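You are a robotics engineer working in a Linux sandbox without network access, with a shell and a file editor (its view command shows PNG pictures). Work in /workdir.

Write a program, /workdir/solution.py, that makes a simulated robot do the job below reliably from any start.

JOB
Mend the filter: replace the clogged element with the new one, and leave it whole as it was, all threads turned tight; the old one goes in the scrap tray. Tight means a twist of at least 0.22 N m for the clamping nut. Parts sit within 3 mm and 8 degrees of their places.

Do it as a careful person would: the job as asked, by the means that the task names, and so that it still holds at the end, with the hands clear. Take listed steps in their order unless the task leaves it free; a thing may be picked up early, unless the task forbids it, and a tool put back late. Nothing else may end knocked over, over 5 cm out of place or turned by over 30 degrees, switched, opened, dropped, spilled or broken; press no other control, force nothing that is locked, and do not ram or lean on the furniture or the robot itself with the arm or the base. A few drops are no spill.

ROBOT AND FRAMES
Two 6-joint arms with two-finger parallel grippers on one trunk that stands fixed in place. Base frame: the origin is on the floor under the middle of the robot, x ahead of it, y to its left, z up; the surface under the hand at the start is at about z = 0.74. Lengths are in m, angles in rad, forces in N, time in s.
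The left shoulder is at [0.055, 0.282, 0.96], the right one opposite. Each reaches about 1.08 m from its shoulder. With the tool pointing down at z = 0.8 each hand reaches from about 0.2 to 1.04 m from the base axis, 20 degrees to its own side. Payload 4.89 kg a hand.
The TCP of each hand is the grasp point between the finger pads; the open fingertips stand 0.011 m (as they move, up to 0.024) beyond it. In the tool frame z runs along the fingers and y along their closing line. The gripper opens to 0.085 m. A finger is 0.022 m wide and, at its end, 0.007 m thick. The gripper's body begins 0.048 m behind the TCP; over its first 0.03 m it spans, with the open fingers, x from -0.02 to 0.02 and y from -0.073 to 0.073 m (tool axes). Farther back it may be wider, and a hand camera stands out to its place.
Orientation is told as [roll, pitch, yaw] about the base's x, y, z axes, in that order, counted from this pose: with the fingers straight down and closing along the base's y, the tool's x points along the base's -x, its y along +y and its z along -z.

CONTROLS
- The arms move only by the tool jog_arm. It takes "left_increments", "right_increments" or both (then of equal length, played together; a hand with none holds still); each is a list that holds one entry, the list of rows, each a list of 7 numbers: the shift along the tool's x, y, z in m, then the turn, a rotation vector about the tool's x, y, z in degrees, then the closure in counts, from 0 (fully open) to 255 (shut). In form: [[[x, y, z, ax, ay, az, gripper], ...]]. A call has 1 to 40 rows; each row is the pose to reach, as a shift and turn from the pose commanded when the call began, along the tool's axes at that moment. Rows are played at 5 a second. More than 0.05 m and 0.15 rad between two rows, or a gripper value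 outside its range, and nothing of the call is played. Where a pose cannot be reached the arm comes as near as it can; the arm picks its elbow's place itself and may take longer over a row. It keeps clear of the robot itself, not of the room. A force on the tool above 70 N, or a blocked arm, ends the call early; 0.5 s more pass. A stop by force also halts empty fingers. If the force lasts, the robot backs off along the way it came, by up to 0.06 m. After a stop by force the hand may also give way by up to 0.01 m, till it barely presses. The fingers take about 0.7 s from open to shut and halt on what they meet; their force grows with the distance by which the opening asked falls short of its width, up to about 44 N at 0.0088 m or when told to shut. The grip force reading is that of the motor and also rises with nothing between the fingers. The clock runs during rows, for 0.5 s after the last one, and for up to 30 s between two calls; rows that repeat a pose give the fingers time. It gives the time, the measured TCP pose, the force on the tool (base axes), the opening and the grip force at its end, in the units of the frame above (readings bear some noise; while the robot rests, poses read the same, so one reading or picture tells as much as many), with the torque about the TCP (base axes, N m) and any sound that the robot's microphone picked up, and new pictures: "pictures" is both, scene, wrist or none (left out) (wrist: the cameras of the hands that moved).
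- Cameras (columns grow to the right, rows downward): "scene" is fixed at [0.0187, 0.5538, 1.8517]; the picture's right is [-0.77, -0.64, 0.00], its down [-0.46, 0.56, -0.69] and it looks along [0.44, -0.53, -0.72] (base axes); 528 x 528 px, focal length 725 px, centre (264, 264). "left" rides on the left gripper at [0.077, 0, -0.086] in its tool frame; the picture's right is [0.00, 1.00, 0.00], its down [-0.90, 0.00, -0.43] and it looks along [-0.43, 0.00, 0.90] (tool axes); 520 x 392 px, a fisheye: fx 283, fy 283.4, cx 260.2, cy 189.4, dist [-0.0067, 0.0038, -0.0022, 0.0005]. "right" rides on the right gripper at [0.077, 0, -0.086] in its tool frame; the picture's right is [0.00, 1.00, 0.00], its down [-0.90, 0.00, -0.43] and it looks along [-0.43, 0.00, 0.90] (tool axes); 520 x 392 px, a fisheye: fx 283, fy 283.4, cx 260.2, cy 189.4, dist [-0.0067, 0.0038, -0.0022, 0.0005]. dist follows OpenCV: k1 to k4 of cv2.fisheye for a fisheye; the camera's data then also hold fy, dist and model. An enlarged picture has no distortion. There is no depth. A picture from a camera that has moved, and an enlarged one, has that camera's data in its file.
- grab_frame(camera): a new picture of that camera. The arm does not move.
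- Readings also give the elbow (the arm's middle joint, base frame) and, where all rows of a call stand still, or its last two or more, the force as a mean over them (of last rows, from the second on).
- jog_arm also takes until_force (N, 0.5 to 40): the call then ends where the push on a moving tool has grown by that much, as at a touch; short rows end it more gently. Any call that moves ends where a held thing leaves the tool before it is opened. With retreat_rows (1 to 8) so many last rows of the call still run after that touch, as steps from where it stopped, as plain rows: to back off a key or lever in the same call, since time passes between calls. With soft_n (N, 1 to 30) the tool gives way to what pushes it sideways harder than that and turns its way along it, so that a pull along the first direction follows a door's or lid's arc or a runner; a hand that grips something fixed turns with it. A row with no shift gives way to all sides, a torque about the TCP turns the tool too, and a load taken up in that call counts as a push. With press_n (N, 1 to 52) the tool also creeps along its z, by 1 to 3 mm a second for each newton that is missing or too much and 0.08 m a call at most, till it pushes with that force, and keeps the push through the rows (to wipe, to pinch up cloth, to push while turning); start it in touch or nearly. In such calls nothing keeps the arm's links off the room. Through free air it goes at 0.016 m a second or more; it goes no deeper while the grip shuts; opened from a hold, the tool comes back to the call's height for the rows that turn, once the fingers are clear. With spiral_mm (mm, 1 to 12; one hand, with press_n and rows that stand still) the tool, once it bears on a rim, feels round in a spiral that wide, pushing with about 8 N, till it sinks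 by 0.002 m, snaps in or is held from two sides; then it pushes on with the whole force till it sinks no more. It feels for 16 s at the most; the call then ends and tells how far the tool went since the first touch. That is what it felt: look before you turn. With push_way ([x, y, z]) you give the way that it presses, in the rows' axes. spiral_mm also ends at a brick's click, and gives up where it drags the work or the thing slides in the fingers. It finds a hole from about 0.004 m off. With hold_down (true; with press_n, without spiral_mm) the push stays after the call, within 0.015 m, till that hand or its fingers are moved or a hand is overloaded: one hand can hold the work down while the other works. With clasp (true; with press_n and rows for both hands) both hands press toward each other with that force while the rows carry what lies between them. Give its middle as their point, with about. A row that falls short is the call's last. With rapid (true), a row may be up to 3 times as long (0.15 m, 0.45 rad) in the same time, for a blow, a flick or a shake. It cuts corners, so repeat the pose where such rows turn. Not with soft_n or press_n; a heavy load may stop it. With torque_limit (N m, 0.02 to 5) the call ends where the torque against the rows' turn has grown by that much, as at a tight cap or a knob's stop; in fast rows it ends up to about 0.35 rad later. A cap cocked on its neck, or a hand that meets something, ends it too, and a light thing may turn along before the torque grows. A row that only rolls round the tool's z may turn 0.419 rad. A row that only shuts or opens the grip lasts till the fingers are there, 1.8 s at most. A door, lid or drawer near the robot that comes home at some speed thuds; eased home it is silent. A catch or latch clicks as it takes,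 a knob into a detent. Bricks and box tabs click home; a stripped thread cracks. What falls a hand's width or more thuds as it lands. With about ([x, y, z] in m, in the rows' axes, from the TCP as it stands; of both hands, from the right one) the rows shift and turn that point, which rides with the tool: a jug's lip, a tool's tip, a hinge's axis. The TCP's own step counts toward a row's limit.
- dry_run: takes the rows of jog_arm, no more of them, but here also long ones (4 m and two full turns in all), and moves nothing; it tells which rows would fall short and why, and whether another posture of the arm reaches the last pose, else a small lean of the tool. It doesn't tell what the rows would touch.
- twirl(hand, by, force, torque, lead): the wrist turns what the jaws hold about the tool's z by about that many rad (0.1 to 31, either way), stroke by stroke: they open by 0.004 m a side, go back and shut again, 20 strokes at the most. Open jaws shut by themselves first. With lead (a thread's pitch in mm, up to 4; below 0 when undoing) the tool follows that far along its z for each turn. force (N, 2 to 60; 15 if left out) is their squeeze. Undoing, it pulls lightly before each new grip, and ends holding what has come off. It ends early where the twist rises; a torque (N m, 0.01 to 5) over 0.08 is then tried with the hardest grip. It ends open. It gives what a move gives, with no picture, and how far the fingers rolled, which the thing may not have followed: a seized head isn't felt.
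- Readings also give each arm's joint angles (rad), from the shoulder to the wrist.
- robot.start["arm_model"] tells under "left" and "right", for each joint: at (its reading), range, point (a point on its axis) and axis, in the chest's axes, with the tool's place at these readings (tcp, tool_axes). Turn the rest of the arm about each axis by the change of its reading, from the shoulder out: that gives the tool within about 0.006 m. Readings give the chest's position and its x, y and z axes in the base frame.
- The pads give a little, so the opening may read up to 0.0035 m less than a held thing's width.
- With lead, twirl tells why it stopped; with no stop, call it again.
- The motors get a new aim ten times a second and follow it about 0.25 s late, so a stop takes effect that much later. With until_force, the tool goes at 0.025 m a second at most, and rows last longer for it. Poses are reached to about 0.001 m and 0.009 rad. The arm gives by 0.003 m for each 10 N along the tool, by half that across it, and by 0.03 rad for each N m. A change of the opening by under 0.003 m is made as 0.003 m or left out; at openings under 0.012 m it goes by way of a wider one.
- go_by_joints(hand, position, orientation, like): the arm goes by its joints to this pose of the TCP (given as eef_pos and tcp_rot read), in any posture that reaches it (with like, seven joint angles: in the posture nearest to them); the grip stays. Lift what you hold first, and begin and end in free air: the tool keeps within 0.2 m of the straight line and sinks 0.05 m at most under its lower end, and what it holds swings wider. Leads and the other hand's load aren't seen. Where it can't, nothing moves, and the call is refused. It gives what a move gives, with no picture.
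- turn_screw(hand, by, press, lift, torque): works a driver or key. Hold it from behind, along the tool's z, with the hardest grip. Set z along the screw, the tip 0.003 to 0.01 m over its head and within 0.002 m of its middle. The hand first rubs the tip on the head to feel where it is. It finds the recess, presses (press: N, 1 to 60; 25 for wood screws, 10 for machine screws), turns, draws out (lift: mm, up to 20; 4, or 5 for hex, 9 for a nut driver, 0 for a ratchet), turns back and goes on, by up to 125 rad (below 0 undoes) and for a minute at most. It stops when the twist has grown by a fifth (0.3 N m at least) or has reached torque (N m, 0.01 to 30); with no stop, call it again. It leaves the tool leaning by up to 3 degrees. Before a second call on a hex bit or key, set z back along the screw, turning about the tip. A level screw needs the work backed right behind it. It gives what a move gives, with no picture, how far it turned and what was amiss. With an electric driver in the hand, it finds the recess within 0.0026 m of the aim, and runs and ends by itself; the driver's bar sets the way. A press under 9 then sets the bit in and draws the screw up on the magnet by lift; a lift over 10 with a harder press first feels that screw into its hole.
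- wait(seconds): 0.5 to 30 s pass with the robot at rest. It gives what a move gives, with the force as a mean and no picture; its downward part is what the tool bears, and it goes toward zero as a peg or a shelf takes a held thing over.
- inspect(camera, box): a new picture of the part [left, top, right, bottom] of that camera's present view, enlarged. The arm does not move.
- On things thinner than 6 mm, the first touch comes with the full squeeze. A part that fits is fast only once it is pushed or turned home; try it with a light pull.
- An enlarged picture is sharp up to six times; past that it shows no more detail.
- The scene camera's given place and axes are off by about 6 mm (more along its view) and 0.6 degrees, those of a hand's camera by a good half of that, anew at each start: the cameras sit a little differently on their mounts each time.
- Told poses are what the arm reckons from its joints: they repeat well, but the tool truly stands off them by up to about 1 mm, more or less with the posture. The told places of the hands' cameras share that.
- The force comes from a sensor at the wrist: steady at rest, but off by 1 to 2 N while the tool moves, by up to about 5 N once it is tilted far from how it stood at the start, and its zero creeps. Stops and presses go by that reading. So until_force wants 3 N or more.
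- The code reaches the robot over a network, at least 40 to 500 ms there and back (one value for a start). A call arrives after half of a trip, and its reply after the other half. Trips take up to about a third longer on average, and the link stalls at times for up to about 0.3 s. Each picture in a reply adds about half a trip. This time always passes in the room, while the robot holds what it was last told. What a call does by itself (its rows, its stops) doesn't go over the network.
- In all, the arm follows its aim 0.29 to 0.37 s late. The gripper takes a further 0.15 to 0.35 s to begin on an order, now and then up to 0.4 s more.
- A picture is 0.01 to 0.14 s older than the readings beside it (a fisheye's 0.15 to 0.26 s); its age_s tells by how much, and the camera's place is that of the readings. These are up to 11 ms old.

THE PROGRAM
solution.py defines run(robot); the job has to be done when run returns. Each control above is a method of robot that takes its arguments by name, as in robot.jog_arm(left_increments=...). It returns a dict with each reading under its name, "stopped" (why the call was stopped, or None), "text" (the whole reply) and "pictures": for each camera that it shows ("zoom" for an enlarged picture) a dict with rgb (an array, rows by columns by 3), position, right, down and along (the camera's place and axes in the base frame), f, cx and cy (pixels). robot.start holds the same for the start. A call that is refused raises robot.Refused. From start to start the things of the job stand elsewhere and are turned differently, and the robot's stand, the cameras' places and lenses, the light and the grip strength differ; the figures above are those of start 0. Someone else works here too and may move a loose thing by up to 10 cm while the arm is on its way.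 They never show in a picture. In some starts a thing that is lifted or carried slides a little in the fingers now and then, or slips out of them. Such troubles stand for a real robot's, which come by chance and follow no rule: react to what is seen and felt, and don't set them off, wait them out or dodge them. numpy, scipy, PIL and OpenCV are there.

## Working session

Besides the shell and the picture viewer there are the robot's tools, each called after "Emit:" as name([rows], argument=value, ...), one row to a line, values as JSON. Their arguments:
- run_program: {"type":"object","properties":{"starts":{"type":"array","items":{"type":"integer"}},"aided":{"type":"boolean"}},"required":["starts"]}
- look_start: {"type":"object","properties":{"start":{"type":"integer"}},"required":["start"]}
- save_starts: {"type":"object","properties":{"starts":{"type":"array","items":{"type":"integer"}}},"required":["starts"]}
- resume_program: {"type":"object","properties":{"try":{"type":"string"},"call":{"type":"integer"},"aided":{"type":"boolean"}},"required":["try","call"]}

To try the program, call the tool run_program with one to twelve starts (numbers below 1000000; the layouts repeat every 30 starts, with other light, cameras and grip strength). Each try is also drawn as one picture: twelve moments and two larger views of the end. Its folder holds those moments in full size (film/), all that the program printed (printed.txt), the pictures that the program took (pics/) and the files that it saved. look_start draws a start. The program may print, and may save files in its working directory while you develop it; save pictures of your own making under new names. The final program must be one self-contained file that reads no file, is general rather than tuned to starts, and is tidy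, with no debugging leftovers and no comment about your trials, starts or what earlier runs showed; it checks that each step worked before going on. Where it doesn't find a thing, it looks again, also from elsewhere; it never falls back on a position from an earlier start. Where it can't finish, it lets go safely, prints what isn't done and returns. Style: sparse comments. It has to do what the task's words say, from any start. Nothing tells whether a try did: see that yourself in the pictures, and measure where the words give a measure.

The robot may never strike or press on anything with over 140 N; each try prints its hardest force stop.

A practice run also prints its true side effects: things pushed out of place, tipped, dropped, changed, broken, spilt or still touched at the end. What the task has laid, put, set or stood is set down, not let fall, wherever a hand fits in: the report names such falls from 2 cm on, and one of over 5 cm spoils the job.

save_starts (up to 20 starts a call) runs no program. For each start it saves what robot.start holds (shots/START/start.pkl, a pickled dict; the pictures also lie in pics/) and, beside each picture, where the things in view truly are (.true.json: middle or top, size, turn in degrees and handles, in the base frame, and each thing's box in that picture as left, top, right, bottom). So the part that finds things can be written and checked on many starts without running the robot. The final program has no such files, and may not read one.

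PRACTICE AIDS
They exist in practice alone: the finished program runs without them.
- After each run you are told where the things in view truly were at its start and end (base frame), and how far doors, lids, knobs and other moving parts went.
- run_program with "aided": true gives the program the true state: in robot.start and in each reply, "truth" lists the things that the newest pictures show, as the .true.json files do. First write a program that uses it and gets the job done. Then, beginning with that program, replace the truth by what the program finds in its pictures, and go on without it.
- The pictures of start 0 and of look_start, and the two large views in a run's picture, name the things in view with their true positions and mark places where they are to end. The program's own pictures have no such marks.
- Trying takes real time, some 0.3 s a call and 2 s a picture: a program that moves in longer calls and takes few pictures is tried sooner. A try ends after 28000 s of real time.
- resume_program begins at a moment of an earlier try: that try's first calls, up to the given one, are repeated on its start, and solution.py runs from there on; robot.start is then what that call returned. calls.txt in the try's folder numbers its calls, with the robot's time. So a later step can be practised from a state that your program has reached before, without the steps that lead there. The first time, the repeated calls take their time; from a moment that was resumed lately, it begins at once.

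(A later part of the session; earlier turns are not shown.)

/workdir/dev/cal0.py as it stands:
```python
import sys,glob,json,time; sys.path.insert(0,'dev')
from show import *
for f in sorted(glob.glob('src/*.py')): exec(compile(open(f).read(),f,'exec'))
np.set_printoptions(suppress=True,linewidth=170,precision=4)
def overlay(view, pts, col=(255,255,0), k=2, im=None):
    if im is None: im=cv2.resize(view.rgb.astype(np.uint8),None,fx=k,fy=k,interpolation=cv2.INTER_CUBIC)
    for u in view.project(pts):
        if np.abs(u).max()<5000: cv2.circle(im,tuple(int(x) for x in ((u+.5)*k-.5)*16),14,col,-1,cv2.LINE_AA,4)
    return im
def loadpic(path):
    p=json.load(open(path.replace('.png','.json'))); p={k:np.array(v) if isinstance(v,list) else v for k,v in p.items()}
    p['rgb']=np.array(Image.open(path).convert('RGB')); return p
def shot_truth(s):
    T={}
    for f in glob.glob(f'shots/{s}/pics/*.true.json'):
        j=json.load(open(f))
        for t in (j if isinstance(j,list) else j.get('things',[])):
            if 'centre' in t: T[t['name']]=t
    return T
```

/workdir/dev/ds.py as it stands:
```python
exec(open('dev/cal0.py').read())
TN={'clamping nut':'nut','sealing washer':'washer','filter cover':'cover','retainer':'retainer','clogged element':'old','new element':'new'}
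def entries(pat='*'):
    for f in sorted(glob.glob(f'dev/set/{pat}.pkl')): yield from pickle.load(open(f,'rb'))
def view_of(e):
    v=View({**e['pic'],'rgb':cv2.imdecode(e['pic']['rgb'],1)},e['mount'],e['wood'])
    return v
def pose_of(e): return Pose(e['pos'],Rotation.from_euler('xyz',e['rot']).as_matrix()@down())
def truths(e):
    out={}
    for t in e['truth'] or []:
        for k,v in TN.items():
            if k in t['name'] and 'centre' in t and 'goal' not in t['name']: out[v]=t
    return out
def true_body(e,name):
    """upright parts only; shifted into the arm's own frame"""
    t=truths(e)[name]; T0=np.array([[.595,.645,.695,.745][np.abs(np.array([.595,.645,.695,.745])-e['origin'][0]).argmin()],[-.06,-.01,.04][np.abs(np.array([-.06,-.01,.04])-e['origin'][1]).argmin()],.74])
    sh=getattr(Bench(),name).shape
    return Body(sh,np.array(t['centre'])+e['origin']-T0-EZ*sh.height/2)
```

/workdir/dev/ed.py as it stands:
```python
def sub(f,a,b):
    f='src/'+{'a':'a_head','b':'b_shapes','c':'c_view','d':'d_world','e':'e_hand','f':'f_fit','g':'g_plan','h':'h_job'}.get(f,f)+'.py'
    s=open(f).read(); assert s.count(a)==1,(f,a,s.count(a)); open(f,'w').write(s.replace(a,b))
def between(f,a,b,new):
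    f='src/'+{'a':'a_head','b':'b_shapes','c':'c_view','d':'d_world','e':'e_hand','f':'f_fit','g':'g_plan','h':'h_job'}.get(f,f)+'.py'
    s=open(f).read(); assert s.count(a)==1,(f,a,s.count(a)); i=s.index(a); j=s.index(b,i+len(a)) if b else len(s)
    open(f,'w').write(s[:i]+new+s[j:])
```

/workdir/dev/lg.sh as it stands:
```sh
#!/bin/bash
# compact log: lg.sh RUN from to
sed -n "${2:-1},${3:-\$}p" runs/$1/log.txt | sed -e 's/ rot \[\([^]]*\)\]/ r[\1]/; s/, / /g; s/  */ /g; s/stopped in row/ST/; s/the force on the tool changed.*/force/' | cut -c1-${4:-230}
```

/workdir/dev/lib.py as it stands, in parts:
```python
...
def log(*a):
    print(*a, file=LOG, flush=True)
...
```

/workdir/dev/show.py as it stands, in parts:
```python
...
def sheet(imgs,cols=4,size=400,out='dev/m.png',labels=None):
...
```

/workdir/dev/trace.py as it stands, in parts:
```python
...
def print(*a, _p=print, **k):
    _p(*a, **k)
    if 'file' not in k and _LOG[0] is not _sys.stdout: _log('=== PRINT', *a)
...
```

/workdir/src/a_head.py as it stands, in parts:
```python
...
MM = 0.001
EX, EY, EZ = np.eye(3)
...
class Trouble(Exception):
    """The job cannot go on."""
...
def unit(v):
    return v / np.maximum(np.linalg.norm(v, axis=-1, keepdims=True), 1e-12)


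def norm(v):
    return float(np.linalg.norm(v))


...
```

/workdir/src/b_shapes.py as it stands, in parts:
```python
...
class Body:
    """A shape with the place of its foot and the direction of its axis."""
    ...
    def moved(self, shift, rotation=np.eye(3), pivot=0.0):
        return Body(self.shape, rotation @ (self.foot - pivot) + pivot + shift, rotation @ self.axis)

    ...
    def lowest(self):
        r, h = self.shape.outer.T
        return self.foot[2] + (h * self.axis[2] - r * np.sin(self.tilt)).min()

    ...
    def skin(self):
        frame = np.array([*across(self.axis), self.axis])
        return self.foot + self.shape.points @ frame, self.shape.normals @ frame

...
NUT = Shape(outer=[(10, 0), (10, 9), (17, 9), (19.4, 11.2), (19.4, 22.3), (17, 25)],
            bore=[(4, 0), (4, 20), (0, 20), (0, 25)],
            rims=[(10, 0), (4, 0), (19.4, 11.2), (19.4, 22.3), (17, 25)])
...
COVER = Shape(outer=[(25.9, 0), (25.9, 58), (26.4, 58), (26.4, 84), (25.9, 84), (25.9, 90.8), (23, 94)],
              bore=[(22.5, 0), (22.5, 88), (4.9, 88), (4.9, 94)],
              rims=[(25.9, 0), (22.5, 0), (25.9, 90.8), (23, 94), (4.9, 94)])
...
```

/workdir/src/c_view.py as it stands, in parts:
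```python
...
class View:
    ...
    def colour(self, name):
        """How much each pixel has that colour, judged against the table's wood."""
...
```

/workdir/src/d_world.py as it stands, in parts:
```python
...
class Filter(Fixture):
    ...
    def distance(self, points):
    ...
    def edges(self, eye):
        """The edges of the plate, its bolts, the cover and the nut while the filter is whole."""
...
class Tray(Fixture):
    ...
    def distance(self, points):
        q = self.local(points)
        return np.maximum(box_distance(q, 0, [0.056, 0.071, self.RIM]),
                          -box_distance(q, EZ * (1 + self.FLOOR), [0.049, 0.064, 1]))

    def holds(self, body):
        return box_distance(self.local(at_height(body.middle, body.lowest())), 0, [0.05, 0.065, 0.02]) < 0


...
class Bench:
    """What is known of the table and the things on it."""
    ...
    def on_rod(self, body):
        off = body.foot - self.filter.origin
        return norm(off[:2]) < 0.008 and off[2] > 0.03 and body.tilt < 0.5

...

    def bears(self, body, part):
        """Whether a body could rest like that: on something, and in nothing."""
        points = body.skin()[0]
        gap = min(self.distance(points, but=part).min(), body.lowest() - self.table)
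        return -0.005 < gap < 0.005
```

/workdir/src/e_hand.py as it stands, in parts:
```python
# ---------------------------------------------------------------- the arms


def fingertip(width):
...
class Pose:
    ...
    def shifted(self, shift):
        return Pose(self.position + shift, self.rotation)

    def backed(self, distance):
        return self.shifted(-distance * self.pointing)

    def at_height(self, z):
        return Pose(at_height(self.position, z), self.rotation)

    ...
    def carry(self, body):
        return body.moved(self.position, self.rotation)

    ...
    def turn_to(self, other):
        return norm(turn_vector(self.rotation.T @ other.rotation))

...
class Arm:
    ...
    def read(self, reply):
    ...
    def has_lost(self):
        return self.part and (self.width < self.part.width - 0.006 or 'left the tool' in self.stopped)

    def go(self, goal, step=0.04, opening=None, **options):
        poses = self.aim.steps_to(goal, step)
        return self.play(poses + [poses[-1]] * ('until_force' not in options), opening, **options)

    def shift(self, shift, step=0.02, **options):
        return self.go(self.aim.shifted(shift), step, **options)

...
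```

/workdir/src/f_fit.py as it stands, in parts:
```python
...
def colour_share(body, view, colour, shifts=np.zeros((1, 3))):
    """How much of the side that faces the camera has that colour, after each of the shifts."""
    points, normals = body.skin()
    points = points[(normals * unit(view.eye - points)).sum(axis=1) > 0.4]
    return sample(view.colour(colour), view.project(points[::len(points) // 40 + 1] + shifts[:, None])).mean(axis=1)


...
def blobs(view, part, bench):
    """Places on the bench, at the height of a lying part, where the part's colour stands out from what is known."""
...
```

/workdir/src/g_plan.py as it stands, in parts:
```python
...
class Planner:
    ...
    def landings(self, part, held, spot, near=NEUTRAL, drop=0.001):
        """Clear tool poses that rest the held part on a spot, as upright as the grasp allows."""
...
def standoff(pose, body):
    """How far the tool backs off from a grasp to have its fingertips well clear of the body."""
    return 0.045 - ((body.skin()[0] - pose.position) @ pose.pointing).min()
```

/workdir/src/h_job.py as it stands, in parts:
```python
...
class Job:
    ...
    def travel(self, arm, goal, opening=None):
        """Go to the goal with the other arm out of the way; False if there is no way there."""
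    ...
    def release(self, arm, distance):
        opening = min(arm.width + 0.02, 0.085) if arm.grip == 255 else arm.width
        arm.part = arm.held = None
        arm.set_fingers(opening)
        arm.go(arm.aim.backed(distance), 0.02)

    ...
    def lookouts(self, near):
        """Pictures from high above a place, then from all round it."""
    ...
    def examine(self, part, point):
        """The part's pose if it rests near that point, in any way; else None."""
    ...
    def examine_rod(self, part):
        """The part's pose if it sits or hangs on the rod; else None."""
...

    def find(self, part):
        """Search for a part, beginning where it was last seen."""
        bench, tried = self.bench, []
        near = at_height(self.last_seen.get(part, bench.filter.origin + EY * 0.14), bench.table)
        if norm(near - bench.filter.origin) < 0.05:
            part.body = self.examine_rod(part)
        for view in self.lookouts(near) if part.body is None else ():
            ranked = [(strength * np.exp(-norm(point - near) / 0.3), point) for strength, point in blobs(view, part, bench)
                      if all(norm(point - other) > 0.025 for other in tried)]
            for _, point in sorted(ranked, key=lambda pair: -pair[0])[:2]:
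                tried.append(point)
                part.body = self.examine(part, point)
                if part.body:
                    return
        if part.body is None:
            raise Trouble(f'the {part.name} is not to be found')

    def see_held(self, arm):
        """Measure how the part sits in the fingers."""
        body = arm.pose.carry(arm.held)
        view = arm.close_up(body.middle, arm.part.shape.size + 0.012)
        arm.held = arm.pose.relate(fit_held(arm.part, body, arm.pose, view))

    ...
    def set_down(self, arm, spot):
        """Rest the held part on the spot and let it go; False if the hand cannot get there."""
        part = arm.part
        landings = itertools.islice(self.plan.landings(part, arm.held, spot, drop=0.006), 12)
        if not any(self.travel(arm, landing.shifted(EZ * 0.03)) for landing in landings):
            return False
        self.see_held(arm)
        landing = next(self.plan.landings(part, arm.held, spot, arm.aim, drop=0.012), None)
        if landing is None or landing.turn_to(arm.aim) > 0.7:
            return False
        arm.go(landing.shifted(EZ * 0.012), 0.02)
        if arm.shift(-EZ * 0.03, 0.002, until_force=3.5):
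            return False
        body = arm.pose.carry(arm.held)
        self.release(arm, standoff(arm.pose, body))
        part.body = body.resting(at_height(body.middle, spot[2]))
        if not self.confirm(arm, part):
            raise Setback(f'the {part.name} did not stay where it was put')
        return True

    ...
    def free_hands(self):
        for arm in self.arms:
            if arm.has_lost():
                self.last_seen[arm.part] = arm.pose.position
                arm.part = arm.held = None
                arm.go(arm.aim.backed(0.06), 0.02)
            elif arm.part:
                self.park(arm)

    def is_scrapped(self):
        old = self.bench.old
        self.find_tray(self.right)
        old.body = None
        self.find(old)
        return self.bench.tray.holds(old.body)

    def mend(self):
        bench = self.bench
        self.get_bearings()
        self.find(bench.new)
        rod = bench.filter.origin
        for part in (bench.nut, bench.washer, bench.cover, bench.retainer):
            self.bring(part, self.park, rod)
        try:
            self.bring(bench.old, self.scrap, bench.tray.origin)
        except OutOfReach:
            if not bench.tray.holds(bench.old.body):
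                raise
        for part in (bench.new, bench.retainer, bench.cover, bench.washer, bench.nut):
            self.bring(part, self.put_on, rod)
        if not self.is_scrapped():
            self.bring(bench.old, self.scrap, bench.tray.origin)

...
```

```bash
cd /workdir && for s in 111 112; do n=$(grep -n 'PRINT Trying' runs/024_start$s/log.txt | cut -d: -f1); echo "##### $s"; dev/lg.sh 024_start$s $((n-14)) $((n+22)) 230; done
```

```text
##### 111
=== bring sealing washer put_on
 > grasp right p=[0.4439 0.0202 0.7657] z=[-0. 0. -1.] x=[-1. 0. 0.] open=0.045 [0.2s]
 180 562.2 jog_ r n=12 g=120 p [0.4443 0.0188 0.7931] r[0.006 0.002 0.0] F [0.0 0.6 1.1] T [-0.12 0.0 0.0] w 0.0449 
 181 inspect r {'box': [217 155 320 259]} 
 > fit sealing washer mid=[0.4442 0.0205 0.7448] ax=[ 0.002 -0.001 1. ] e=0.78 c=0.90 [0.1s]
 182 563.8 jog_ r n=2 g=120 p [0.4453 0.0188 0.793] r[0.006 0.002 0.0] F [-0.2 0.5 1.0] T [-0.1 -0.04 -0.01] w 0.0449 
 183 565.0 jog_ r n=2 g=120 p [0.4445 0.0188 0.7934] r[0.006 0.002 0.0] F [0.2 0.5 1.2] T [-0.08 0.03 0.0] w 0.0449 
 184 566.2 jog_ r n=2 g=120 p [0.4457 0.0198 0.7932] r[-0.004 0.0 0.0] F [0.0 0.2 0.7] T [-0.07 -0.01 0.01] w 0.0449 
 185 567.5 jog_ r n=2 g=120 p [0.4446 0.0198 0.7932] r[0.005 0.002 0.0] F [0.3 0.6 0.8] T [-0.12 0.03 0.02] w 0.0449 
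 186 568.9 jog_ r n=2 g=120 p [0.4445 0.0188 0.794] r[0.005 0.002 0.0] F [0.3 0.8 0.7] T [-0.14 0.02 0.0] w 0.0449 
 187 570.9 jog_ r n=6 g=120 {'until_force': 6} p [0.4448 0.019 0.7654] r[0.005 0.002 0.0] F [-0.2 0.4 0.8] T [-0.1 -0.04 0.01] w 0.0449 
 188 572.9 jog_ r n=3 g=255 p [0.4449 0.019 0.7655] r[0.005 0.002 0.0] F [-0.3 0.3 0.9] T [-0.07 -0.07 0.02] w 0.0 
 189 574.9 jog_ r n=3 g=120 p [0.4449 0.019 0.7655] r[0.005 0.002 0.0] F [-0.1 0.5 0.8] T [-0.1 -0.02 0.02] w 0.0451 
 190 576.4 jog_ r n=3 g=120 p [0.4448 0.0189 0.7938] r[0.005 0.002 0.0] F [-0.2 0.6 0.4] T [-0.12 -0.02 0.0] w 0.0451 
=== PRINT Trying again: the fingers did not get the sealing washer.
=== find sealing washer [0.4439 0.0203 0.7447]
 191 579.4 jog_ r n=11 g=0 p [0.3839 0.0178 1.0682] r[0.002 0.0 0.0] F [0.4 0.4 0.5] T [-0.07 0.07 0.01] w 0.0852 
 192 grab_frame r 
 < examine [0.3589 0.0194 0.7515]
 193 582.8 jog_ r n=10 g=0 p [0.3588 0.0175 0.8233] r[0.004 -0.002 0.002] F [0.4 0.4 0.8] T [-0.09 0.03 0.01] w 0.0852 
 194 inspect r {'box': [176 97 360 281]} 
 195 586.8 jog_ r n=14 g=0 p [0.3594 0.0175 0.8238] r[-0.002 -0.005 1.302] F [0.3 0.5 0.5] T [-0.1 0.05 0.01] w 0.0852 
 196 inspect r {'box': [176 97 359 281]} 
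 > fit sealing washer mid=[0.3611 0.0206 0.7447] ax=[-0.006 -0.007 1. ] e=0.67 c=1.00 | mid=[0.3645 0.0213 0.7427] ax=[-0.803 -0.563 0.196] e=0.21 c=0.81 [0.8s]
 > find sealing washer mid=[0.3611 0.0206 0.7447] ax=[-0.002 -0.002 1. ] [1.3s]
 > grasp right p=[0.3611 0.0205 0.7657] z=[ 0. 0. -1.] x=[-1. 0. -0.] open=0.045 [0.2s]
 197 592.5 jog_ r n=14 g=120 p [0.3617 0.019 0.7928] r[0.004 -0.003 0.004] F [0.0 0.8 0.8] T [-0.16 -0.01 0.01] w 0.0451 
 198 inspect r {'box': [217 155 321 258]} 
 > fit sealing washer mid=[0.3611 0.0207 0.7448] ax=[ 0. -0.002 1. ] e=0.78 c=0.90 [0.1s]
 199 594.1 jog_ r n=2 g=120 p [0.3617 0.019 0.7928] r[0.004 -0.003 0.004] F [0.1 0.6 0.9] T [-0.13 0.01 0.02] w 0.0451 
 200 596.2 jog_ r n=6 g=120 {'until_force': 6} p [0.3617 0.0192 0.7648] r[0.004 -0.003 0.004] F [0.3 0.7 1.0] T [-0.11 0.03 0.02] w 0.0451 
 201 598.2 jog_ r n=3 g=255 p [0.3617 0.0192 0.7648] r[0.004 -0.003 0.004] F [0.3 0.7 0.9] T [-0.12 0.04 0.02] w 0.0228 
 202 600.2 jog_ r n=2 g=255 {'until_force': 20} p [0.3617 0.0188 0.7948] r[0.004 -0.003 0.004] F [0.4 0.7 0.5] T [-0.13 0.05 -0.01] w 0.0228 
 203 604.0 jog_ r n=14 g=255 p [0.6948 0.039 0.9505] r[0.004 -0.003 0.004] F [0.1 0.4 0.5] T [-0.07 0.01 0.0] w 0.0223 
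 < held mid=[-0. 0. 0.021] ax=[-0.002 -0. -1. ]
 204 inspect r {'box': [218 183 323 289]} 
 > fit sealing washer mid=[0.694 0.0396 0.9325] ax=[ 0.005 -0.002 1. ] e=0.65 c=0.87 | mid=[0.6941 0.0397 0.9324] ax=[ 0.003 -0.002 1. ] e=0.64 c=0.87 [0.2s]
##### 112
 108 398.1 jog_ r n=3 g=100 p [0.4232 0.1202 0.7705] r[0.0 -0.003 -0.124] F [-0.1 0.2 0.8] T [-0.02 0.0 0.02] w 0.052 
 109 399.4 jog_ r n=3 g=100 p [0.4229 0.1196 0.8074] r[0.0 -0.002 -0.124] F [1.1 -0.7 -0.1] T [0.13 0.17 -0.01] w 0.052 
 110 inspect r {'box': [197 146 319 268]} 
 > fit retainer mid=[0.4247 0.1203 0.7511] ax=[-0.005 0.001 1. ] e=0.80 c=1.00 [0.1s]
=== bring clogged element scrap
 > grasp right p=[0.6956 0.0408 0.861 ] z=[-0. 0. -1.] x=[-1. 0. 0.] open=0.054 [0.2s]
 111 403.0 jog_ r n=12 g=94 p [0.6938 0.0408 0.8966] r[-0.005 -0.004 0.002] F [0.8 -0.4 -0.3] T [0.08 0.11 0.02] w 0.0547 
 112 inspect r {'box': [176 110 337 272]} 
 > fit clogged element mid=[0.6954 0.0409 0.8206] ax=[-0.001 0. 1. ] e=0.75 c=0.83 [0.1s]
 113 404.4 jog_ r n=2 g=94 p [0.6936 0.0409 0.8967] r[-0.003 -0.004 0.002] F [0.6 -0.3 0.1] T [0.06 0.09 0.02] w 0.0547 
 114 405.4 jog_ r n=2 g=94 p [0.6936 0.0407 0.8977] r[0.005 0.003 0.002] F [-0.4 -0.1 0.8] T [0.05 -0.07 0.01] w 0.0547 
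 115 407.8 jog_ r n=8 g=94 {'until_force': 6} p [0.6939 0.0406 0.8615] r[0.005 0.003 0.002] F [0.9 -0.2 0.4] T [0.05 0.13 0.02] w 0.0547 
 116 409.6 jog_ r n=3 g=255 p [0.6939 0.0406 0.8617] r[0.005 0.003 0.002] F [0.7 0.0 0.9] T [0.02 0.13 0.01] w 0.032 
 117 411.8 jog_ r n=7 g=255 {'until_force': 20} p [0.6938 0.0405 0.8814] r[0.004 0.005 0.002] F [0.6 0.0 -2.2] T [0.03 0.02 0.0] w 0.0075 ST 2 (right hand): force
=== PRINT Trying again: the clogged element slipped out of the fingers.
 118 413.2 jog_ r n=5 g=255 p [0.6932 0.0405 0.8858] r[-0.002 0.016 0.002] F [3.5 -1.0 -5.5] T [0.22 0.13 0.02] w 0.0075 ST 4 (right hand): the force on the tool passed its limit at 70 N (the readings are from after the ['stops so
=== find clogged element [0.6953 0.0409 0.8818]
 119 416.3 jog_ r n=5 g=0 p [0.6944 0.0404 0.9612] r[-0.009 0.014 0.002] F [0.8 -0.1 -1.1] T [0.04 0.13 -0.01] w 0.0853 ['stops so far: 1 the hardest at 70 N']
 120 inspect r {'box': [150 65 366 281]} 
 121 419.7 jog_ r n=13 g=0 p [0.6944 0.0405 0.9609] r[0.002 0.0 1.297] F [0.6 -1.2 0.3] T [0.19 0.08 0.01] w 0.0853 ['stops so far: 1 the hardest at 70 N']
 122 inspect r {'box': [148 63 365 280]} 
 > fit clogged element mid=[0.6955 0.0406 0.8201] ax=[0.002 0.002 1. ] e=0.65 c=0.17 | mid=[0.6932 0.04 0.82 ] ax=[0.078 0.022 0.997] e=0.47 c=0.17 [0.5s]
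 > find clogged element mid=[0.6954 0.0405 0.8201] ax=[0. 0. 1.] [0.6s]
 > grasp right p=[0.6954 0.0405 0.8611] z=[-0. 0. -1.] x=[-1. 0. 0.] open=0.054 [0.1s]
 123 424.5 jog_ r n=14 g=94 p [0.6944 0.0406 0.897] r[0.002 0.006 0.003] F [0.5 -0.3 0.0] T [0.07 0.08 0.05] w 0.0544 ['stops so far: 1 the hardest at 70 N']
 124 inspect r {'box': [175 110 336 271]} 
 > fit clogged element mid=[0.6951 0.0407 0.8208] ax=[-0.001 -0. 1. ] e=0.75 c=0.77 [0.2s]
 125 425.8 jog_ r n=2 g=94 p [0.6932 0.0407 0.8971] r[0.002 0.006 0.003] F [0.6 -0.5 0.1] T [0.08 0.08 0.02] w 0.0544 ['stops so far: 1 the hardest at 70 N']
 126 426.9 jog_ r n=2 g=94 p [0.6943 0.0405 0.898] r[0.0 -0.003 -0.006] F [1.3 -0.1 -0.3] T [0.03 0.17 0.02] w 0.0544 ['stops so far: 1 the hardest at 70 N']
 127 428.0 jog_ r n=2 g=94 p [0.6933 0.0407 0.897] r[0.0 -0.003 -0.006] F [1.3 0.0 -0.4] T [0.0 0.17 0.02] w 0.0544 ['stops so far: 1 the hardest at 70 N']
 128 429.0 jog_ r n=2 g=94 p [0.6932 0.0396 0.8971] r[0.0 -0.003 -0.006] F [1.1 -0.4 0.4] T [0.07 0.15 0.04] w 0.0544 ['stops so far: 1 the hardest at 70 N']
 129 430.1 jog_ r n=2 g=94 p [0.6933 0.0406 0.898] r[0.002 0.005 -0.005] F [1.0 0.1 -0.2] T [0.0 0.13 0.01] w 0.0544 ['stops so far: 1 the hardest at 70 N']
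 130 432.4 jog_ r n=8 g=94 {'until_force': 6} p [0.694 0.0403 0.8617] r[0.002 0.005 -0.005] F [1.1 -0.5 1.0] T [0.09 0.15 0.02] w 0.0544 ['stops so far: 1 the hardest at 70 N']
 131 434.1 jog_ r n=3 g=255 p [0.694 0.0404 0.8617] r[0.002 0.005 -0.005] F [0.9 -0.3 1.0] T [0.07 0.13 0.02] w 0.032 ['stops so far: 1 the hardest at 70 N']
 132 440.0 jog_ r n=7 g=255 {'until_force': 20} p [0.6936 0.0402 0.9937] r[0.002 0.005 -0.005] F [0.9 0.5 -0.5] T [-0.05 0.13 0.0] w 0.032 ['stops so far: 1 the hardest at 70 N']
 133 442.9 jog_ r n=11 g=255 p [0.7843 -0.2009 0.9294] r[0.002 0.0 -0.004] F [0.0 0.2 0.3] T [-0.04 -0.02 0.02] w 0.032 ['stops so far: 1 the hardest at 70 N']
 134 grab_frame r 
```

```bash
cd /workdir && for s in 131; do n=$(grep -n 'PRINT Trying' runs/024_start$s/log.txt | cut -d: -f1); echo "##### $s"; dev/lg.sh 024_start$s $((n-8)) $((n+40)) 210; done
```

```text
##### 131
 73 348.3 jog_ r n=2 g=31 p [0.695 0.0388 0.9206] r[0.0 -0.002 -0.002] F [-0.5 -0.5 -0.5] T [0.09 -0.09 0.0] w 0.0748 
 74 349.6 jog_ r n=2 g=31 p [0.6961 0.039 0.9196] r[0.0 -0.002 -0.002] F [-0.5 -0.2 0.4] T [0.03 -0.08 0.01] w 0.0748 
 75 350.9 jog_ r n=2 g=31 p [0.6963 0.0391 0.9206] r[0.0 -0.002 -0.002] F [-0.3 0.2 0.1] T [-0.02 -0.05 0.01] w 0.0748 
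 76 352.3 jog_ r n=2 g=31 p [0.6952 0.0386 0.9207] r[-0.005 0.007 -0.002] F [-0.2 -0.3 0.2] T [0.04 -0.03 0.0] w 0.0748 
 77 355.6 jog_ r n=12 g=31 {'until_force': 6} p [0.6954 0.0389 0.8643] r[-0.005 0.007 -0.002] F [-0.2 -0.1 0.4] T [0.01 -0.03 0.01] w 0.0748 
 78 358.4 jog_ r n=3 g=255 p [0.6953 0.0393 0.8645] r[-0.004 0.007 -0.002] F [-0.1 -0.2 0.6] T [0.07 -0.02 0.0] w 0.0521 
 79 364.9 jog_ r n=7 g=255 {'until_force': 20} p [0.6956 0.039 1.0038] r[-0.004 0.007 -0.002] F [-0.1 -0.1 -2.0] T [0.02 -0.03 0.0] w 0.0521 
 80 367.2 jog_ r n=9 g=255 p [0.585 0.0987 0.9805] r[0.0 0.0 -0.004] F [-0.3 -0.5 0.6] T [0.07 -0.04 0.01] w 0.0 ST 7 (right hand): the held thing left the tool; the commanded pose is now the measured one ['hea
=== PRINT Trying again: the cover slipped out of the fingers.
 81 369.3 jog_ r n=5 g=255 p [0.5855 0.0985 1.0407] r[0.0 -0.002 -0.004] F [-0.2 -0.6 -0.4] T [0.1 -0.03 0.0] w 0.0 
=== find cover [0.5856 0.0997 0.9819]
 82 372.2 jog_ r n=5 g=0 p [0.5252 0.0989 1.0695] r[0.0 -0.002 -0.004] F [0.1 -0.2 -0.4] T [0.05 0.01 -0.01] w 0.0853 
 83 grab_frame r 
 < examine [0.567 0.0432 0.7674]
 84 375.2 jog_ r n=8 g=0 p [0.5662 0.0423 0.9073] r[0.0 -0.002 -0.004] F [-0.2 -0.2 0.5] T [0.03 -0.03 0.01] w 0.0853 
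 85 inspect r {'box': [149 39 382 272]} 
 86 379.3 jog_ r n=14 g=0 p [0.5662 0.0426 0.9076] r[0.004 -0.004 1.297] F [0.0 -0.2 0.3] T [0.04 -0.01 0.01] w 0.0853 
 87 inspect r {'box': [148 38 381 271]} 
 > fit cover mid=[0.5692 0.0261 0.7665] ax=[ 0.23 -0.973 -0.018] e=0.77 c=0.97 | mid=[0.5692 0.0261 0.7665] ax=[ 0.23 -0.973 -0.018] e=0.77 c=0.97 [2.3s]
 > fit cover mid=[0.5692 0.0261 0.7666] ax=[ 0.23 -0.973 -0.017] e=0.78 c=0.97 | mid=[0.5692 0.0261 0.7666] ax=[ 0.23 -0.973 -0.018] e=0.77 c=0.97 [6.6s]
 88 392.1 jog_ r n=14 g=0 p [0.6848 0.098 1.0695] r[-0.002 -0.004 0.002] F [-0.2 -0.1 -0.3] T [0.01 -0.04 0.0] w 0.0853 
 89 grab_frame r 
 90 396.8 jog_ r n=16 g=0 p [0.4182 -0.3208 1.118] r[0.0 -0.002 -0.005] F [0.3 0.2 0.3] T [-0.01 0.05 -0.01] w 0.0853 
 91 399.7 jog_ l n=10 g=0 p [0.6154 0.2793 1.0713] r[-0.002 -0.002 0.0] F [0.1 0.3 0.1] T [-0.07 0.01 0.0] w 0.0853 
 92 grab_frame l 
 < examine [ 0.582 -0.0048 0.7674]
 93 403.2 jog_ l n=10 g=0 p [0.4197 0.4202 1.1196] r[-0.002 -0.003 -0.002] F [1.3 0.2 -0.2] T [-0.04 0.16 0.0] w 0.0853 
 94 406.9 jog_ r n=14 g=0 p [0.5809 -0.0061 0.907] r[-0.002 -0.002 -0.005] F [-0.1 -0.2 -0.1] T [0.03 -0.02 0.0] w 0.0853 
 95 inspect r {'box': [150 39 383 272]} 
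 96 411.1 jog_ r n=14 g=0 p [0.581 -0.0062 0.9071] r[0.002 -0.004 1.293] F [0.0 -0.3 0.4] T [0.06 -0.02 0.01] w 0.0853 
 97 inspect r {'box': [148 39 381 272]} 
 > fit cover mid=[0.5693 0.0257 0.7662] ax=[ 0.224 -0.975 0.005] e=0.78 c=0.94 | mid=[0.5693 0.0257 0.7662] ax=[ 0.224 -0.975 0.005] e=0.78 c=0.94 [2.1s]
 > fit cover mid=[0.5693 0.0257 0.7662] ax=[ 0.224 -0.975 0.005] e=0.78 c=0.94 | mid=[0.5693 0.0257 0.7662] ax=[ 0.224 -0.975 0.005] e=0.78 c=0.94 [8.5s]
 98 425.9 jog_ r n=14 g=0 p [0.6145 -0.082 1.0695] r[0.003 -0.002 -0.002] F [0.5 0.2 -0.1] T [-0.02 0.07 0.0] w 0.0853 
 99 grab_frame r 
 100 429.4 jog_ r n=11 g=0 p [0.3847 0.0989 1.0692] r[0.003 -0.002 0.0] F [0.2 -0.6 0.1] T [0.08 0.01 0.0] w 0.0853 
 101 grab_frame r 
 102 433.6 jog_ r n=14 g=0 p [0.4177 -0.3209 1.1183] r[0.005 -0.002 0.0] F [0.3 -0.1 -0.2] T [0.01 0.03 0.0] w 0.0853 
 103 435.6 jog_ l n=5 g=0 p [0.4354 0.3795 1.0709] r[-0.002 -0.002 -0.002] F [0.8 0.8 0.1] T [-0.09 0.1 -0.01] w 0.0853 
 104 grab_frame l 
 105 437.9 jog_ l n=5 g=0 p [0.4196 0.4199 1.1195] r[-0.002 -0.003 -0.002] F [1.1 -0.5 -0.7] T [0.06 0.14 -0.01] w 0.0853 
 106 440.2 jog_ r n=7 g=0 p [0.4338 -0.181 1.0688] r[0.003 -0.002 0.0] F [0.2 -0.5 0.0] T [0.07 0.0 0.01] w 0.0853 
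 107 grab_frame r 
 108 443.0 jog_ r n=7 g=0 p [0.418 -0.3202 1.1185] r[0.005 -0.002 0.0] F [-0.3 -0.1 -0.3] T [0.02 -0.05 0.0] w 0.0853 
 109 446.1 jog_ l n=11 g=0 p [0.7357 0.399 1.0711] r[-0.002 -0.002 -0.002] F [0.4 0.1 -0.7] T [-0.01 0.05 0.0] w 0.0853 
 110 grab_frame l 
 111 449.6 jog_ l n=11 g=0 p [0.4198 0.4202 1.1196] r[-0.002 -0.003 -0.002] F [0.8 0.0 -0.2] T [-0.02 0.11 -0.01] w 0.0853 
 112 452.9 jog_ r n=12 g=0 p [0.7336 -0.2017 1.0689] r[0.003 -0.002 0.0] F [-0.1 -0.2 0.1] T [0.03 -0.03 0.0] w 0.0853 
 113 grab_frame r 
```

```bash
cd /workdir && grep '> fit clamping nut' runs/024_start131/log.txt | tail -1; cat > /tmp/t.py <<'EOF'
exec(open('dev/ds.py').read())
c=Body(COVER,np.zeros(3),unit(np.array([.23,-.973,-.018]))); c=c.moved(np.array([0.5692,0.0261,0.7665])-c.middle)
import re
l=[l for l in open('runs/024_start131/log.txt') if '> fit clamping nut' in l][-1]
m=np.array(re.findall(r'mid=\[([^\]]*)\]',l)[0].split(),float)
print('gap to stored nut',Body(NUT,m-EZ*.0125).distance(c.skin()[0]).min())
R={}
for e in entries('023*'):
    if e['kind']!='inspect' or not e['ctx']: continue
    for name,key in (('old','clogged element'),('new','new element')):
        if '> fit '+key in e['ctx'][2] and name in truths(e):
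            v=view_of(e); b=true_body(e,name)
            R.setdefault(name,[]).append([colour_share(b,v,k)[0] for k in ('brown','steel','white','wood')])
for k,v in R.items():
    v=np.array(v); print(k,len(v)); print(np.percentile(v,[0,10,50,90,100],axis=0).round(2))
EOF
python3 /tmp/t.py; n=$(grep -n 'PRINT Trying' runs/024_start175/log.txt | cut -d: -f1);  dev/lg.sh 024_start175 $((n-3)) $((n+22)) 190
```

```text
     > fit clamping nut mid=[0.5465 0.0002 0.7533] ax=[ 0.002 -0.002  1.   ] e=0.57 c=0.77 [0.1s]
gap to stored nut -0.007562931893358112
new 48
[[0.   0.4  0.13 0.  ]
 [0.   0.46 0.3  0.  ]
 [0.   0.94 0.93 0.05]
 [0.   1.   1.   0.42]
 [0.   1.   1.   0.53]]
old 48
[[0.   0.   0.   0.  ]
 [0.   0.   0.   0.04]
 [0.79 0.   0.   0.17]
 [0.94 0.   0.   1.  ]
 [0.97 0.   0.   1.  ]]
 148 476.8 jog_ l n=3 g=255 p [0.4942 0.1405 0.7704] r[-0.004 -0.005 0.002] F [0.1 -0.1 0.2] T [0.06 -0.04 0.0] w 0.0317 
 149 478.7 jog_ l n=2 g=255 {'until_force': 20} p [0.4941 0.1407 0.8007] r[-0.004 -0.003 0.002] F [-0.1 0.0 -1.4] T [0.04 0.01 -0.02] w 0.0317 
 150 480.3 jog_ l n=11 g=255 p [0.5038 0.1347 0.9221] r[-0.002 -0.005 0.002] F [0.0 -0.2 -0.2] T [0.04 0.0 -0.03] w 0.0 ST 5 (left hand): the held thing left the tool; the commanded pose is 
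=== PRINT Trying again: the retainer slipped out of the fingers.
 151 481.8 jog_ l n=4 g=255 p [0.5034 0.1348 0.9826] r[-0.004 -0.005 0.002] F [0.1 0.0 -0.5] T [0.03 0.02 -0.02] w 0.0 
=== find retainer [0.5038 0.1347 0.9221]
 152 484.8 jog_ l n=6 g=0 p [0.4429 0.1352 1.0689] r[-0.004 -0.003 0.002] F [-0.2 -0.1 -0.3] T [0.06 -0.02 -0.01] w 0.0847 
 153 grab_frame l 
 < examine [0.4977 0.1477 0.7553]
 154 487.6 jog_ l n=9 g=0 p [0.4979 0.1476 0.8384] r[-0.004 -0.003 0.002] F [0.1 0.0 -0.1] T [0.02 0.02 0.0] w 0.0847 
 155 inspect l {'box': [163 82 360 280]} 
 156 491.3 jog_ l n=14 g=0 p [0.4979 0.1475 0.8385] r[-0.007 -0.002 1.297] F [-0.1 -0.4 -0.2] T [0.06 0.0 0.01] w 0.0847 
 157 inspect l {'box': [163 83 361 281]} 
 > fit retainer mid=[0.4968 0.1488 0.7503] ax=[-0.003 0.009 1. ] e=0.73 c=0.57 | mid=[0.4968 0.1488 0.7503] ax=[ 0.002 -0.01 -1. ] e=0.60 c=0.58 [3.6s]
 > find retainer mid=[0.4968 0.1488 0.7503] ax=[-0.002 0.004 1. ] [4.0s]
 > grasp left p=[0.4968 0.1489 0.7703] z=[ 0. -0. -1.] x=[-1. 0. -0.] open=0.054 [0.2s]
 158 499.4 jog_ l n=14 g=93 p [0.4971 0.1488 0.8066] r[-0.004 -0.007 0.002] F [0.2 0.1 -0.2] T [0.0 0.04 -0.01] w 0.054 
 159 inspect l {'box': [199 138 324 263]} 
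 > fit retainer mid=[0.4967 0.1486 0.7505] ax=[-0.002 0.002 1. ] e=0.77 c=1.00 [0.1s]
 160 500.8 jog_ l n=2 g=93 p [0.4971 0.1488 0.8066] r[-0.004 -0.007 0.002] F [0.0 0.1 0.0] T [-0.02 0.01 0.0] w 0.054 
 161 501.9 jog_ l n=2 g=93 p [0.4971 0.1488 0.8066] r[-0.004 -0.007 0.002] F [0.1 0.1 -0.1] T [0.0 0.02 -0.02] w 0.054 
 162 502.9 jog_ l n=2 g=93 p [0.496 0.1493 0.8067] r[-0.009 0.0 0.002] F [0.2 0.2 -0.3] T [-0.04 0.05 0.0] w 0.054 
 163 504.1 jog_ l n=2 g=93 p [0.4965 0.1482 0.8067] r[-0.002 0.005 0.001] F [-0.3 0.2 -0.3] T [-0.01 -0.03 -0.02] w 0.054 
 164 505.2 jog_ l n=2 g=93 p [0.4972 0.1488 0.8068] r[-0.006 -0.007 0.002] F [-0.4 0.0 -0.2] T [0.02 -0.06 0.0] w 0.054 
 165 507.4 jog_ l n=8 g=93 {'until_force': 6} p [0.4968 0.149 0.7701] r[-0.004 -0.007 0.002] F [0.0 0.0 -0.1] T [0.02 0.0 0.02] w 0.054 
 166 509.4 jog_ l n=3 g=255 p [0.4968 0.149 0.7702] r[-0.006 -0.007 0.002] F [-0.2 -0.1 -0.1] T [0.0 0.0 0.02] w 0.0312 
```

```bash
cd /workdir && cat > /tmp/t.py <<'EOF'
exec(open('dev/ds.py').read())
ims=[]
for e in entries('023*'):
    if e['kind']!='inspect' or not e['ctx']: continue
    if ('> fit clogged' in e['ctx'][2] or 'find clogged' in e['ctx'][0]) and 'old' in truths(e):
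        v=view_of(e); b=true_body(e,'old'); c=colour_share(b,v,'brown')[0]
        print(e['run'],e['n'],e['ctx'][0][:22],b.middle.round(3),round(c,2)) if c<.3 else 0
        if c<.3 and len(ims)<8: ims+=[overlay(v,b.edges(v.eye)[0][::3],k=1),np.dstack([v.colour('brown')]*3)*255]
sheet(ims,4,300)
EOF
python3 /tmp/t.py
```

```text
023_start10 230 === find clogged eleme [ 0.678 -0.2    0.776] 0.0
023_start11 235 === find clogged eleme [ 0.728 -0.204  0.776] 0.0
023_start12 227 === find clogged eleme [ 0.728 -0.202  0.776] 0.0
023_start14 230 === find clogged eleme [ 0.627 -0.202  0.776] 0.0
023_start16 224 === find clogged eleme [ 0.679 -0.253  0.775] 0.02
023_start17 229 === find clogged eleme [ 0.626 -0.202  0.775] 0.01
023_start20 231 === find clogged eleme [ 0.629 -0.202  0.776] 0.0
023_start23 222 === find clogged eleme [ 0.777 -0.249  0.774] 0.0
023_start29 233 === find clogged eleme [ 0.623 -0.198  0.776] 0.0
023_start4 232 === find clogged eleme [ 0.629 -0.202  0.777] 0.0
023_start7 234 === find clogged eleme [ 0.677 -0.25   0.776] 0.0
023_start8 216 === find clogged eleme [ 0.678 -0.202  0.776] 0.0
```

View /workdir/dev/m.png

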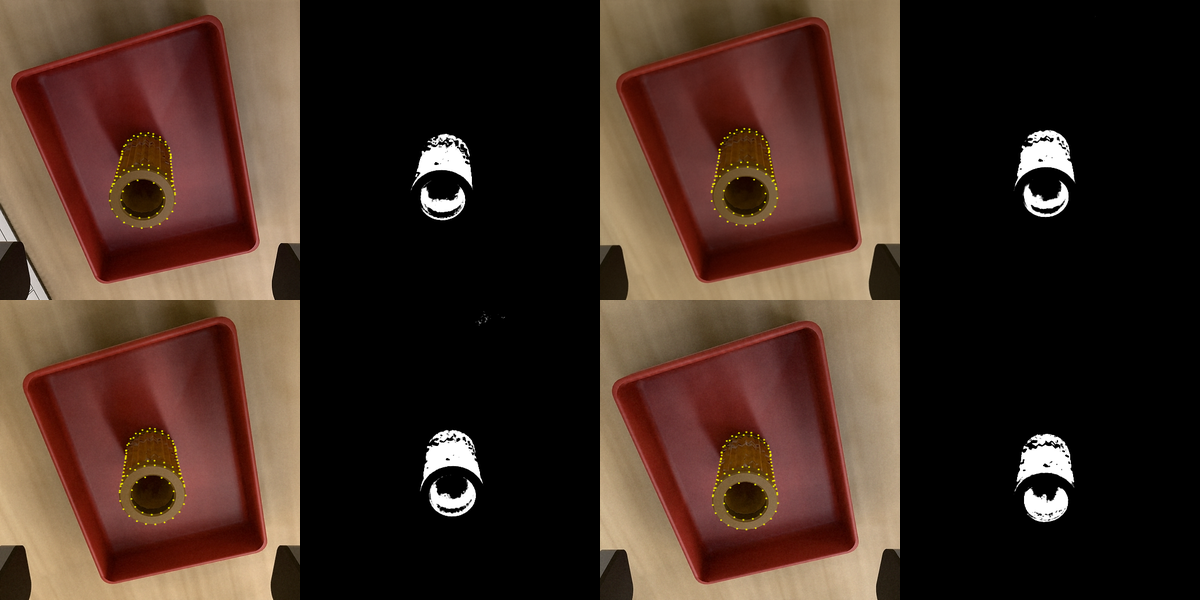

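```bash
cd /workdir && cat > /tmp/e.py <<'EOF'
import sys; sys.path.insert(0,'dev')
from ed import *
sub('f',"points = points[(normals * unit(view.eye - points)).sum(axis=1) > 0.4]","points = (points - MM * normals)[(normals * unit(view.eye - points)).sum(axis=1) > 0.18]")
between('d','    def bears(self','\n\n# ------','''    def bears(self, body, part):
        """Whether a body could rest like that: on something, and not sunk in the table or the filter."""
        points = body.skin()[0]
        gap = min(self.filter.distance(points).min(), body.lowest() - self.table)
        return gap > -0.005 and min(gap, self.distance(points, but=part).min()) < 0.005
''')
sub('e',"return self.part and (self.width < self.part.width - 0.006 or 'left the tool' in self.stopped)","return self.part and self.width < 0.012")
between('h','    def find(self, part):','    def see_held(','''    def sightings(self, part):
        """The part's pose, or None, for each place that is looked at, beginning where it was last seen."""
        bench, tried = self.bench, []
        near = at_height(self.last_seen.get(part, bench.filter.origin + EY * 0.14), bench.table)
        if norm(near - bench.filter.origin) < 0.09:
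            yield self.examine_rod(part)
        for view in self.lookouts(near):
            places = sorted(blobs(view, part, bench), key=lambda blob: norm(blob[1] - near) / 0.3 - np.log(blob[0]))
            for point in [point for _, point in places if all(norm(point - other) > 0.025 for other in tried)][:2]:
                tried.append(point)
                yield self.examine(part, point)

    def find(self, part):
        part.body = None
        part.body = next(filter(None, self.sightings(part)), None)
        return part.body is not None

    def take_stock(self, lost):
        """Look for the lost part and for all that it may have knocked, the tallest first."""
        for part in sorted(self.bench.parts, key=lambda part: -part.shape.height):
            if part is lost or part.body and not self.bench.on_rod(part.body):
                self.find(part)

''')
sub('h','''            if part.body is None:
                self.find(part)
            arms =''','''            if part.body is None:
                self.take_stock(part)
            if part.body is None:
                raise Trouble(f'the {part.name} is not to be found')
            arms =''')
sub('h','''                self.last_seen[arm.part] = arm.pose.position
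                arm.part = arm.held = None
                arm.go(arm.aim.backed(0.06), 0.02)
''','''                self.last_seen[arm.part] = arm.pose.position
                self.release(arm, 0.06)
''')
sub('h','''        opening = min(arm.width + 0.02, 0.085) if arm.grip == 255 else arm.width
''','''        opening = min(arm.part.width + 0.02, 0.085) if arm.part else arm.width + 0.02 * (arm.grip == 255)
''')
sub('h','''        old.body = None
        self.find(old)
        return self.bench.tray.holds(old.body)
''','''        return self.find(old) and self.bench.tray.holds(old.body)
''')
sub('h','''        self.find(bench.new)
''','''        if not self.find(bench.new):
            raise Trouble('the new element is not to be found')
''')
between('h','        landings = itertools.islice(self.plan.landings(part, arm.held, spot, drop=0.006), 12)','        self.release(arm, standoff(arm.pose, body))','''        landings = itertools.islice(self.plan.landings(part, arm.held, spot, drop=0.006), 12)
        if not any(self.travel(arm, landing.shifted(EZ * 0.055)) for landing in landings):
            return False
        self.see_held(arm)
        landing = next(self.plan.landings(part, arm.held, spot, arm.aim, drop=0.012), None)
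        if landing is None or landing.turn_to(arm.aim) > 0.7:
            return False
        arm.go(landing.shifted(EZ * 0.05), 0.02)
        if arm.shift(-EZ * 0.07, 0.0025, until_force=3.5) or arm.pose.position[2] > landing.position[2] + 0.012:
            arm.go(landing.shifted(EZ * 0.06), 0.02)
            return False
        body = arm.pose.carry(arm.held)
''')
EOF
python3 /tmp/e.py; cat > /tmp/t.py <<'EOF'
exec(open('dev/ds.py').read())
R={}
B=Bench()
for e in entries('02[23]*'):
    if e['kind']!='inspect' or not e['ctx']: continue
    for p,name in zip(B.parts,('nut','washer','cover','retainer','old','new')):
        if '> fit '+p.name in e['ctx'][2] and name in truths(e):
            v=view_of(e); b=true_body(e,name)
            R.setdefault(name,[]).append(colour_share(b,v,p.colour)[0])
for k,v in R.items():
    print(k,len(v),np.percentile(v,[0,3,10,50,90,100],axis=0).round(2))
EOF
python3 /tmp/t.py; cat dev/lib.py | head -60
```

```text
new 95 [0.   0.   0.35 0.45 0.88 0.98]
nut 135 [0.37 0.47 0.61 0.78 0.84 0.87]
washer 146 [0.03 0.36 0.53 0.86 1.   1.  ]
cover 132 [0.91 0.92 0.94 0.97 1.   1.  ]
retainer 132 [0.9  0.9  0.93 1.   1.   1.  ]
old 78 [0.54 0.6  0.71 0.85 0.92 0.98]
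import numpy as np, json, pickle
from scipy.spatial.transform import Rotation as Rot
R0 = np.diag([-1.0, 1.0, -1.0])
LOG = open('log.txt', 'w')
def log(*a):
    print(*a, file=LOG, flush=True)
def rpy(r, p, y):
    return Rot.from_euler('xyz', [r, p, y]).as_matrix() @ R0
def down(yaw=0.0):
    return rpy(0, 0, yaw)
def counts(w):
    return int(np.clip(round(255 * (1 - w / 0.085)), 0, 255))
class Arm:
    def __init__(s, robot, name):
        s.robot, s.name = robot, name
        s.take(robot.start); s.sync(); s.g = counts(s.width)
    def take(s, r):
        s.last = r
        n = s.name
        s.p = np.array(r[n + '_eef_pos']); s.R = rpy(*r[n + '_tcp_rot'])
        s.f = np.array(r[n + '_wrist_force']); s.t = np.array(r[n + '_wrist_torque']); s.width = r[n + '_width']
    def sync(s):
        s.cp, s.cR = s.p.copy(), s.R.copy()
    def show(s, tag):
        r = s.last; n = s.name
        extra = [l for l in r['text'].split('\n') if not l.startswith(('left_', 'right_', 'chest', 'time', 'left joints', 'right joints'))]
        log(tag, 't', r['time'], n[0], 'p', r[n + '_eef_pos'], 'e', np.round((s.p - s.cp) * 1000, 1), 'rot', r[n + '_tcp_rot'], 'F', r[n + '_wrist_force'], 'T', r[n + '_wrist_torque'], 'w', s.width, 'ff', r[n + '_finger_force'], r['stopped'] or '', extra or '')
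    def move(s, p=None, R=None, g=None, step=0.04, hold=0, tag='move', **kw):
        p = s.cp if p is None else np.array(p, float)
        R = s.cR if R is None else R
        if g is not None: s.g = g
        d = s.cR.T @ (p - s.cp)
        w = Rot.from_matrix(s.cR.T @ R).as_rotvec()
        n = int(max(1, np.ceil(np.linalg.norm(d) / step), np.ceil(np.linalg.norm(w) / 0.14)))
        rows = [[*map(float, d * k / n), *map(float, np.degrees(w * k / n)), s.g] for k in range(1, n + 1)]
        rows += [rows[-1]] * hold
        r = s.robot.jog_arm(**{s.name + '_increments': [rows]}, **kw)
        s.take(r); s.cp, s.cR = p.copy(), R.copy()
        s.show(tag)
        if r['stopped']: s.sync()
        return r
    def call(s, fn, **kw):
        r = getattr(s.robot, fn)(**kw); s.take(r); s.show(fn); return r
def truth(r):
    return {t['name']: t for t in r.get('truth', []) if 'centre' in t}
CAMP = np.array([0.077, 0, -0.086])
def frame(z, x):
    z = np.array(z, float); z /= np.linalg.norm(z); x = np.array(x, float); x -= z * (x @ z); x /= np.linalg.norm(x)
    return np.c_[x, np.cross(z, x), z]
def fish_px(arm, P):
    q = arm.R.T @ (np.array(P) - arm.p) - CAMP
    v = np.array([q[1], -0.9026 * q[0] - 0.4305 * q[2], -0.4305 * q[0] + 0.9026 * q[2]])
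    r = np.hypot(v[0], v[1]); th = np.arctan2(r, v[2])
    return np.array([260.2, 189.4]) + 283 * th * v[:2] / max(r, 1e-9), np.linalg.norm(v)
def zoom(arm, P, half):
    u, d = fish_px(arm, P); h = max(43, 283 * half / d)
    u = np.clip(u, [h, h], [520 - h, 392 - h])
    return arm.robot.inspect(camera=arm.name, box=[int(u[0] - h), int(u[1] - h), int(u[0] + h), int(u[1] + h)])
SEEN = {}
def ltruth(r):Traceback (most recent call last):
  File "/tmp/e.py", line 4, in <module>
    between('d','    def bears(self','\n\n# ------','''    def bears(self, body, part):
    ~~~~~~~^^^^^^^^^^^^^^^^^^^^^^^^^^^^^^^^^^^^^^^^^^^^^^^^^^^^^^^^^^^^^^^^^^^^^^^^^^^^
            """Whether a body could rest like that: on something, and not sunk in the table or the filter."""
            ^^^^^^^^^^^^^^^^^^^^^^^^^^^^^^^^^^^^^^^^^^^^^^^^^^^^^^^^^^^^^^^^^^^^^^^^^^^^^^^^^^^^^^^^^^^^^^^^^
    ...<2 lines>...
            return gap > -0.005 and min(gap, self.distance(points, but=part).min()) < 0.005
            ^^^^^^^^^^^^^^^^^^^^^^^^^^^^^^^^^^^^^^^^^^^^^^^^^^^^^^^^^^^^^^^^^^^^^^^^^^^^^^^
    ''')
    ^^^^
  File "/workdir/dev/ed.py", line 6, in between
    s=open(f).read(); assert s.count(a)==1,(f,a,s.count(a)); i=s.index(a); j=s.index(b,i+len(a)) if b else len(s)
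                                                                             ~~~~~~~^^^^^^^^^^^^
ValueError: substring not found
```

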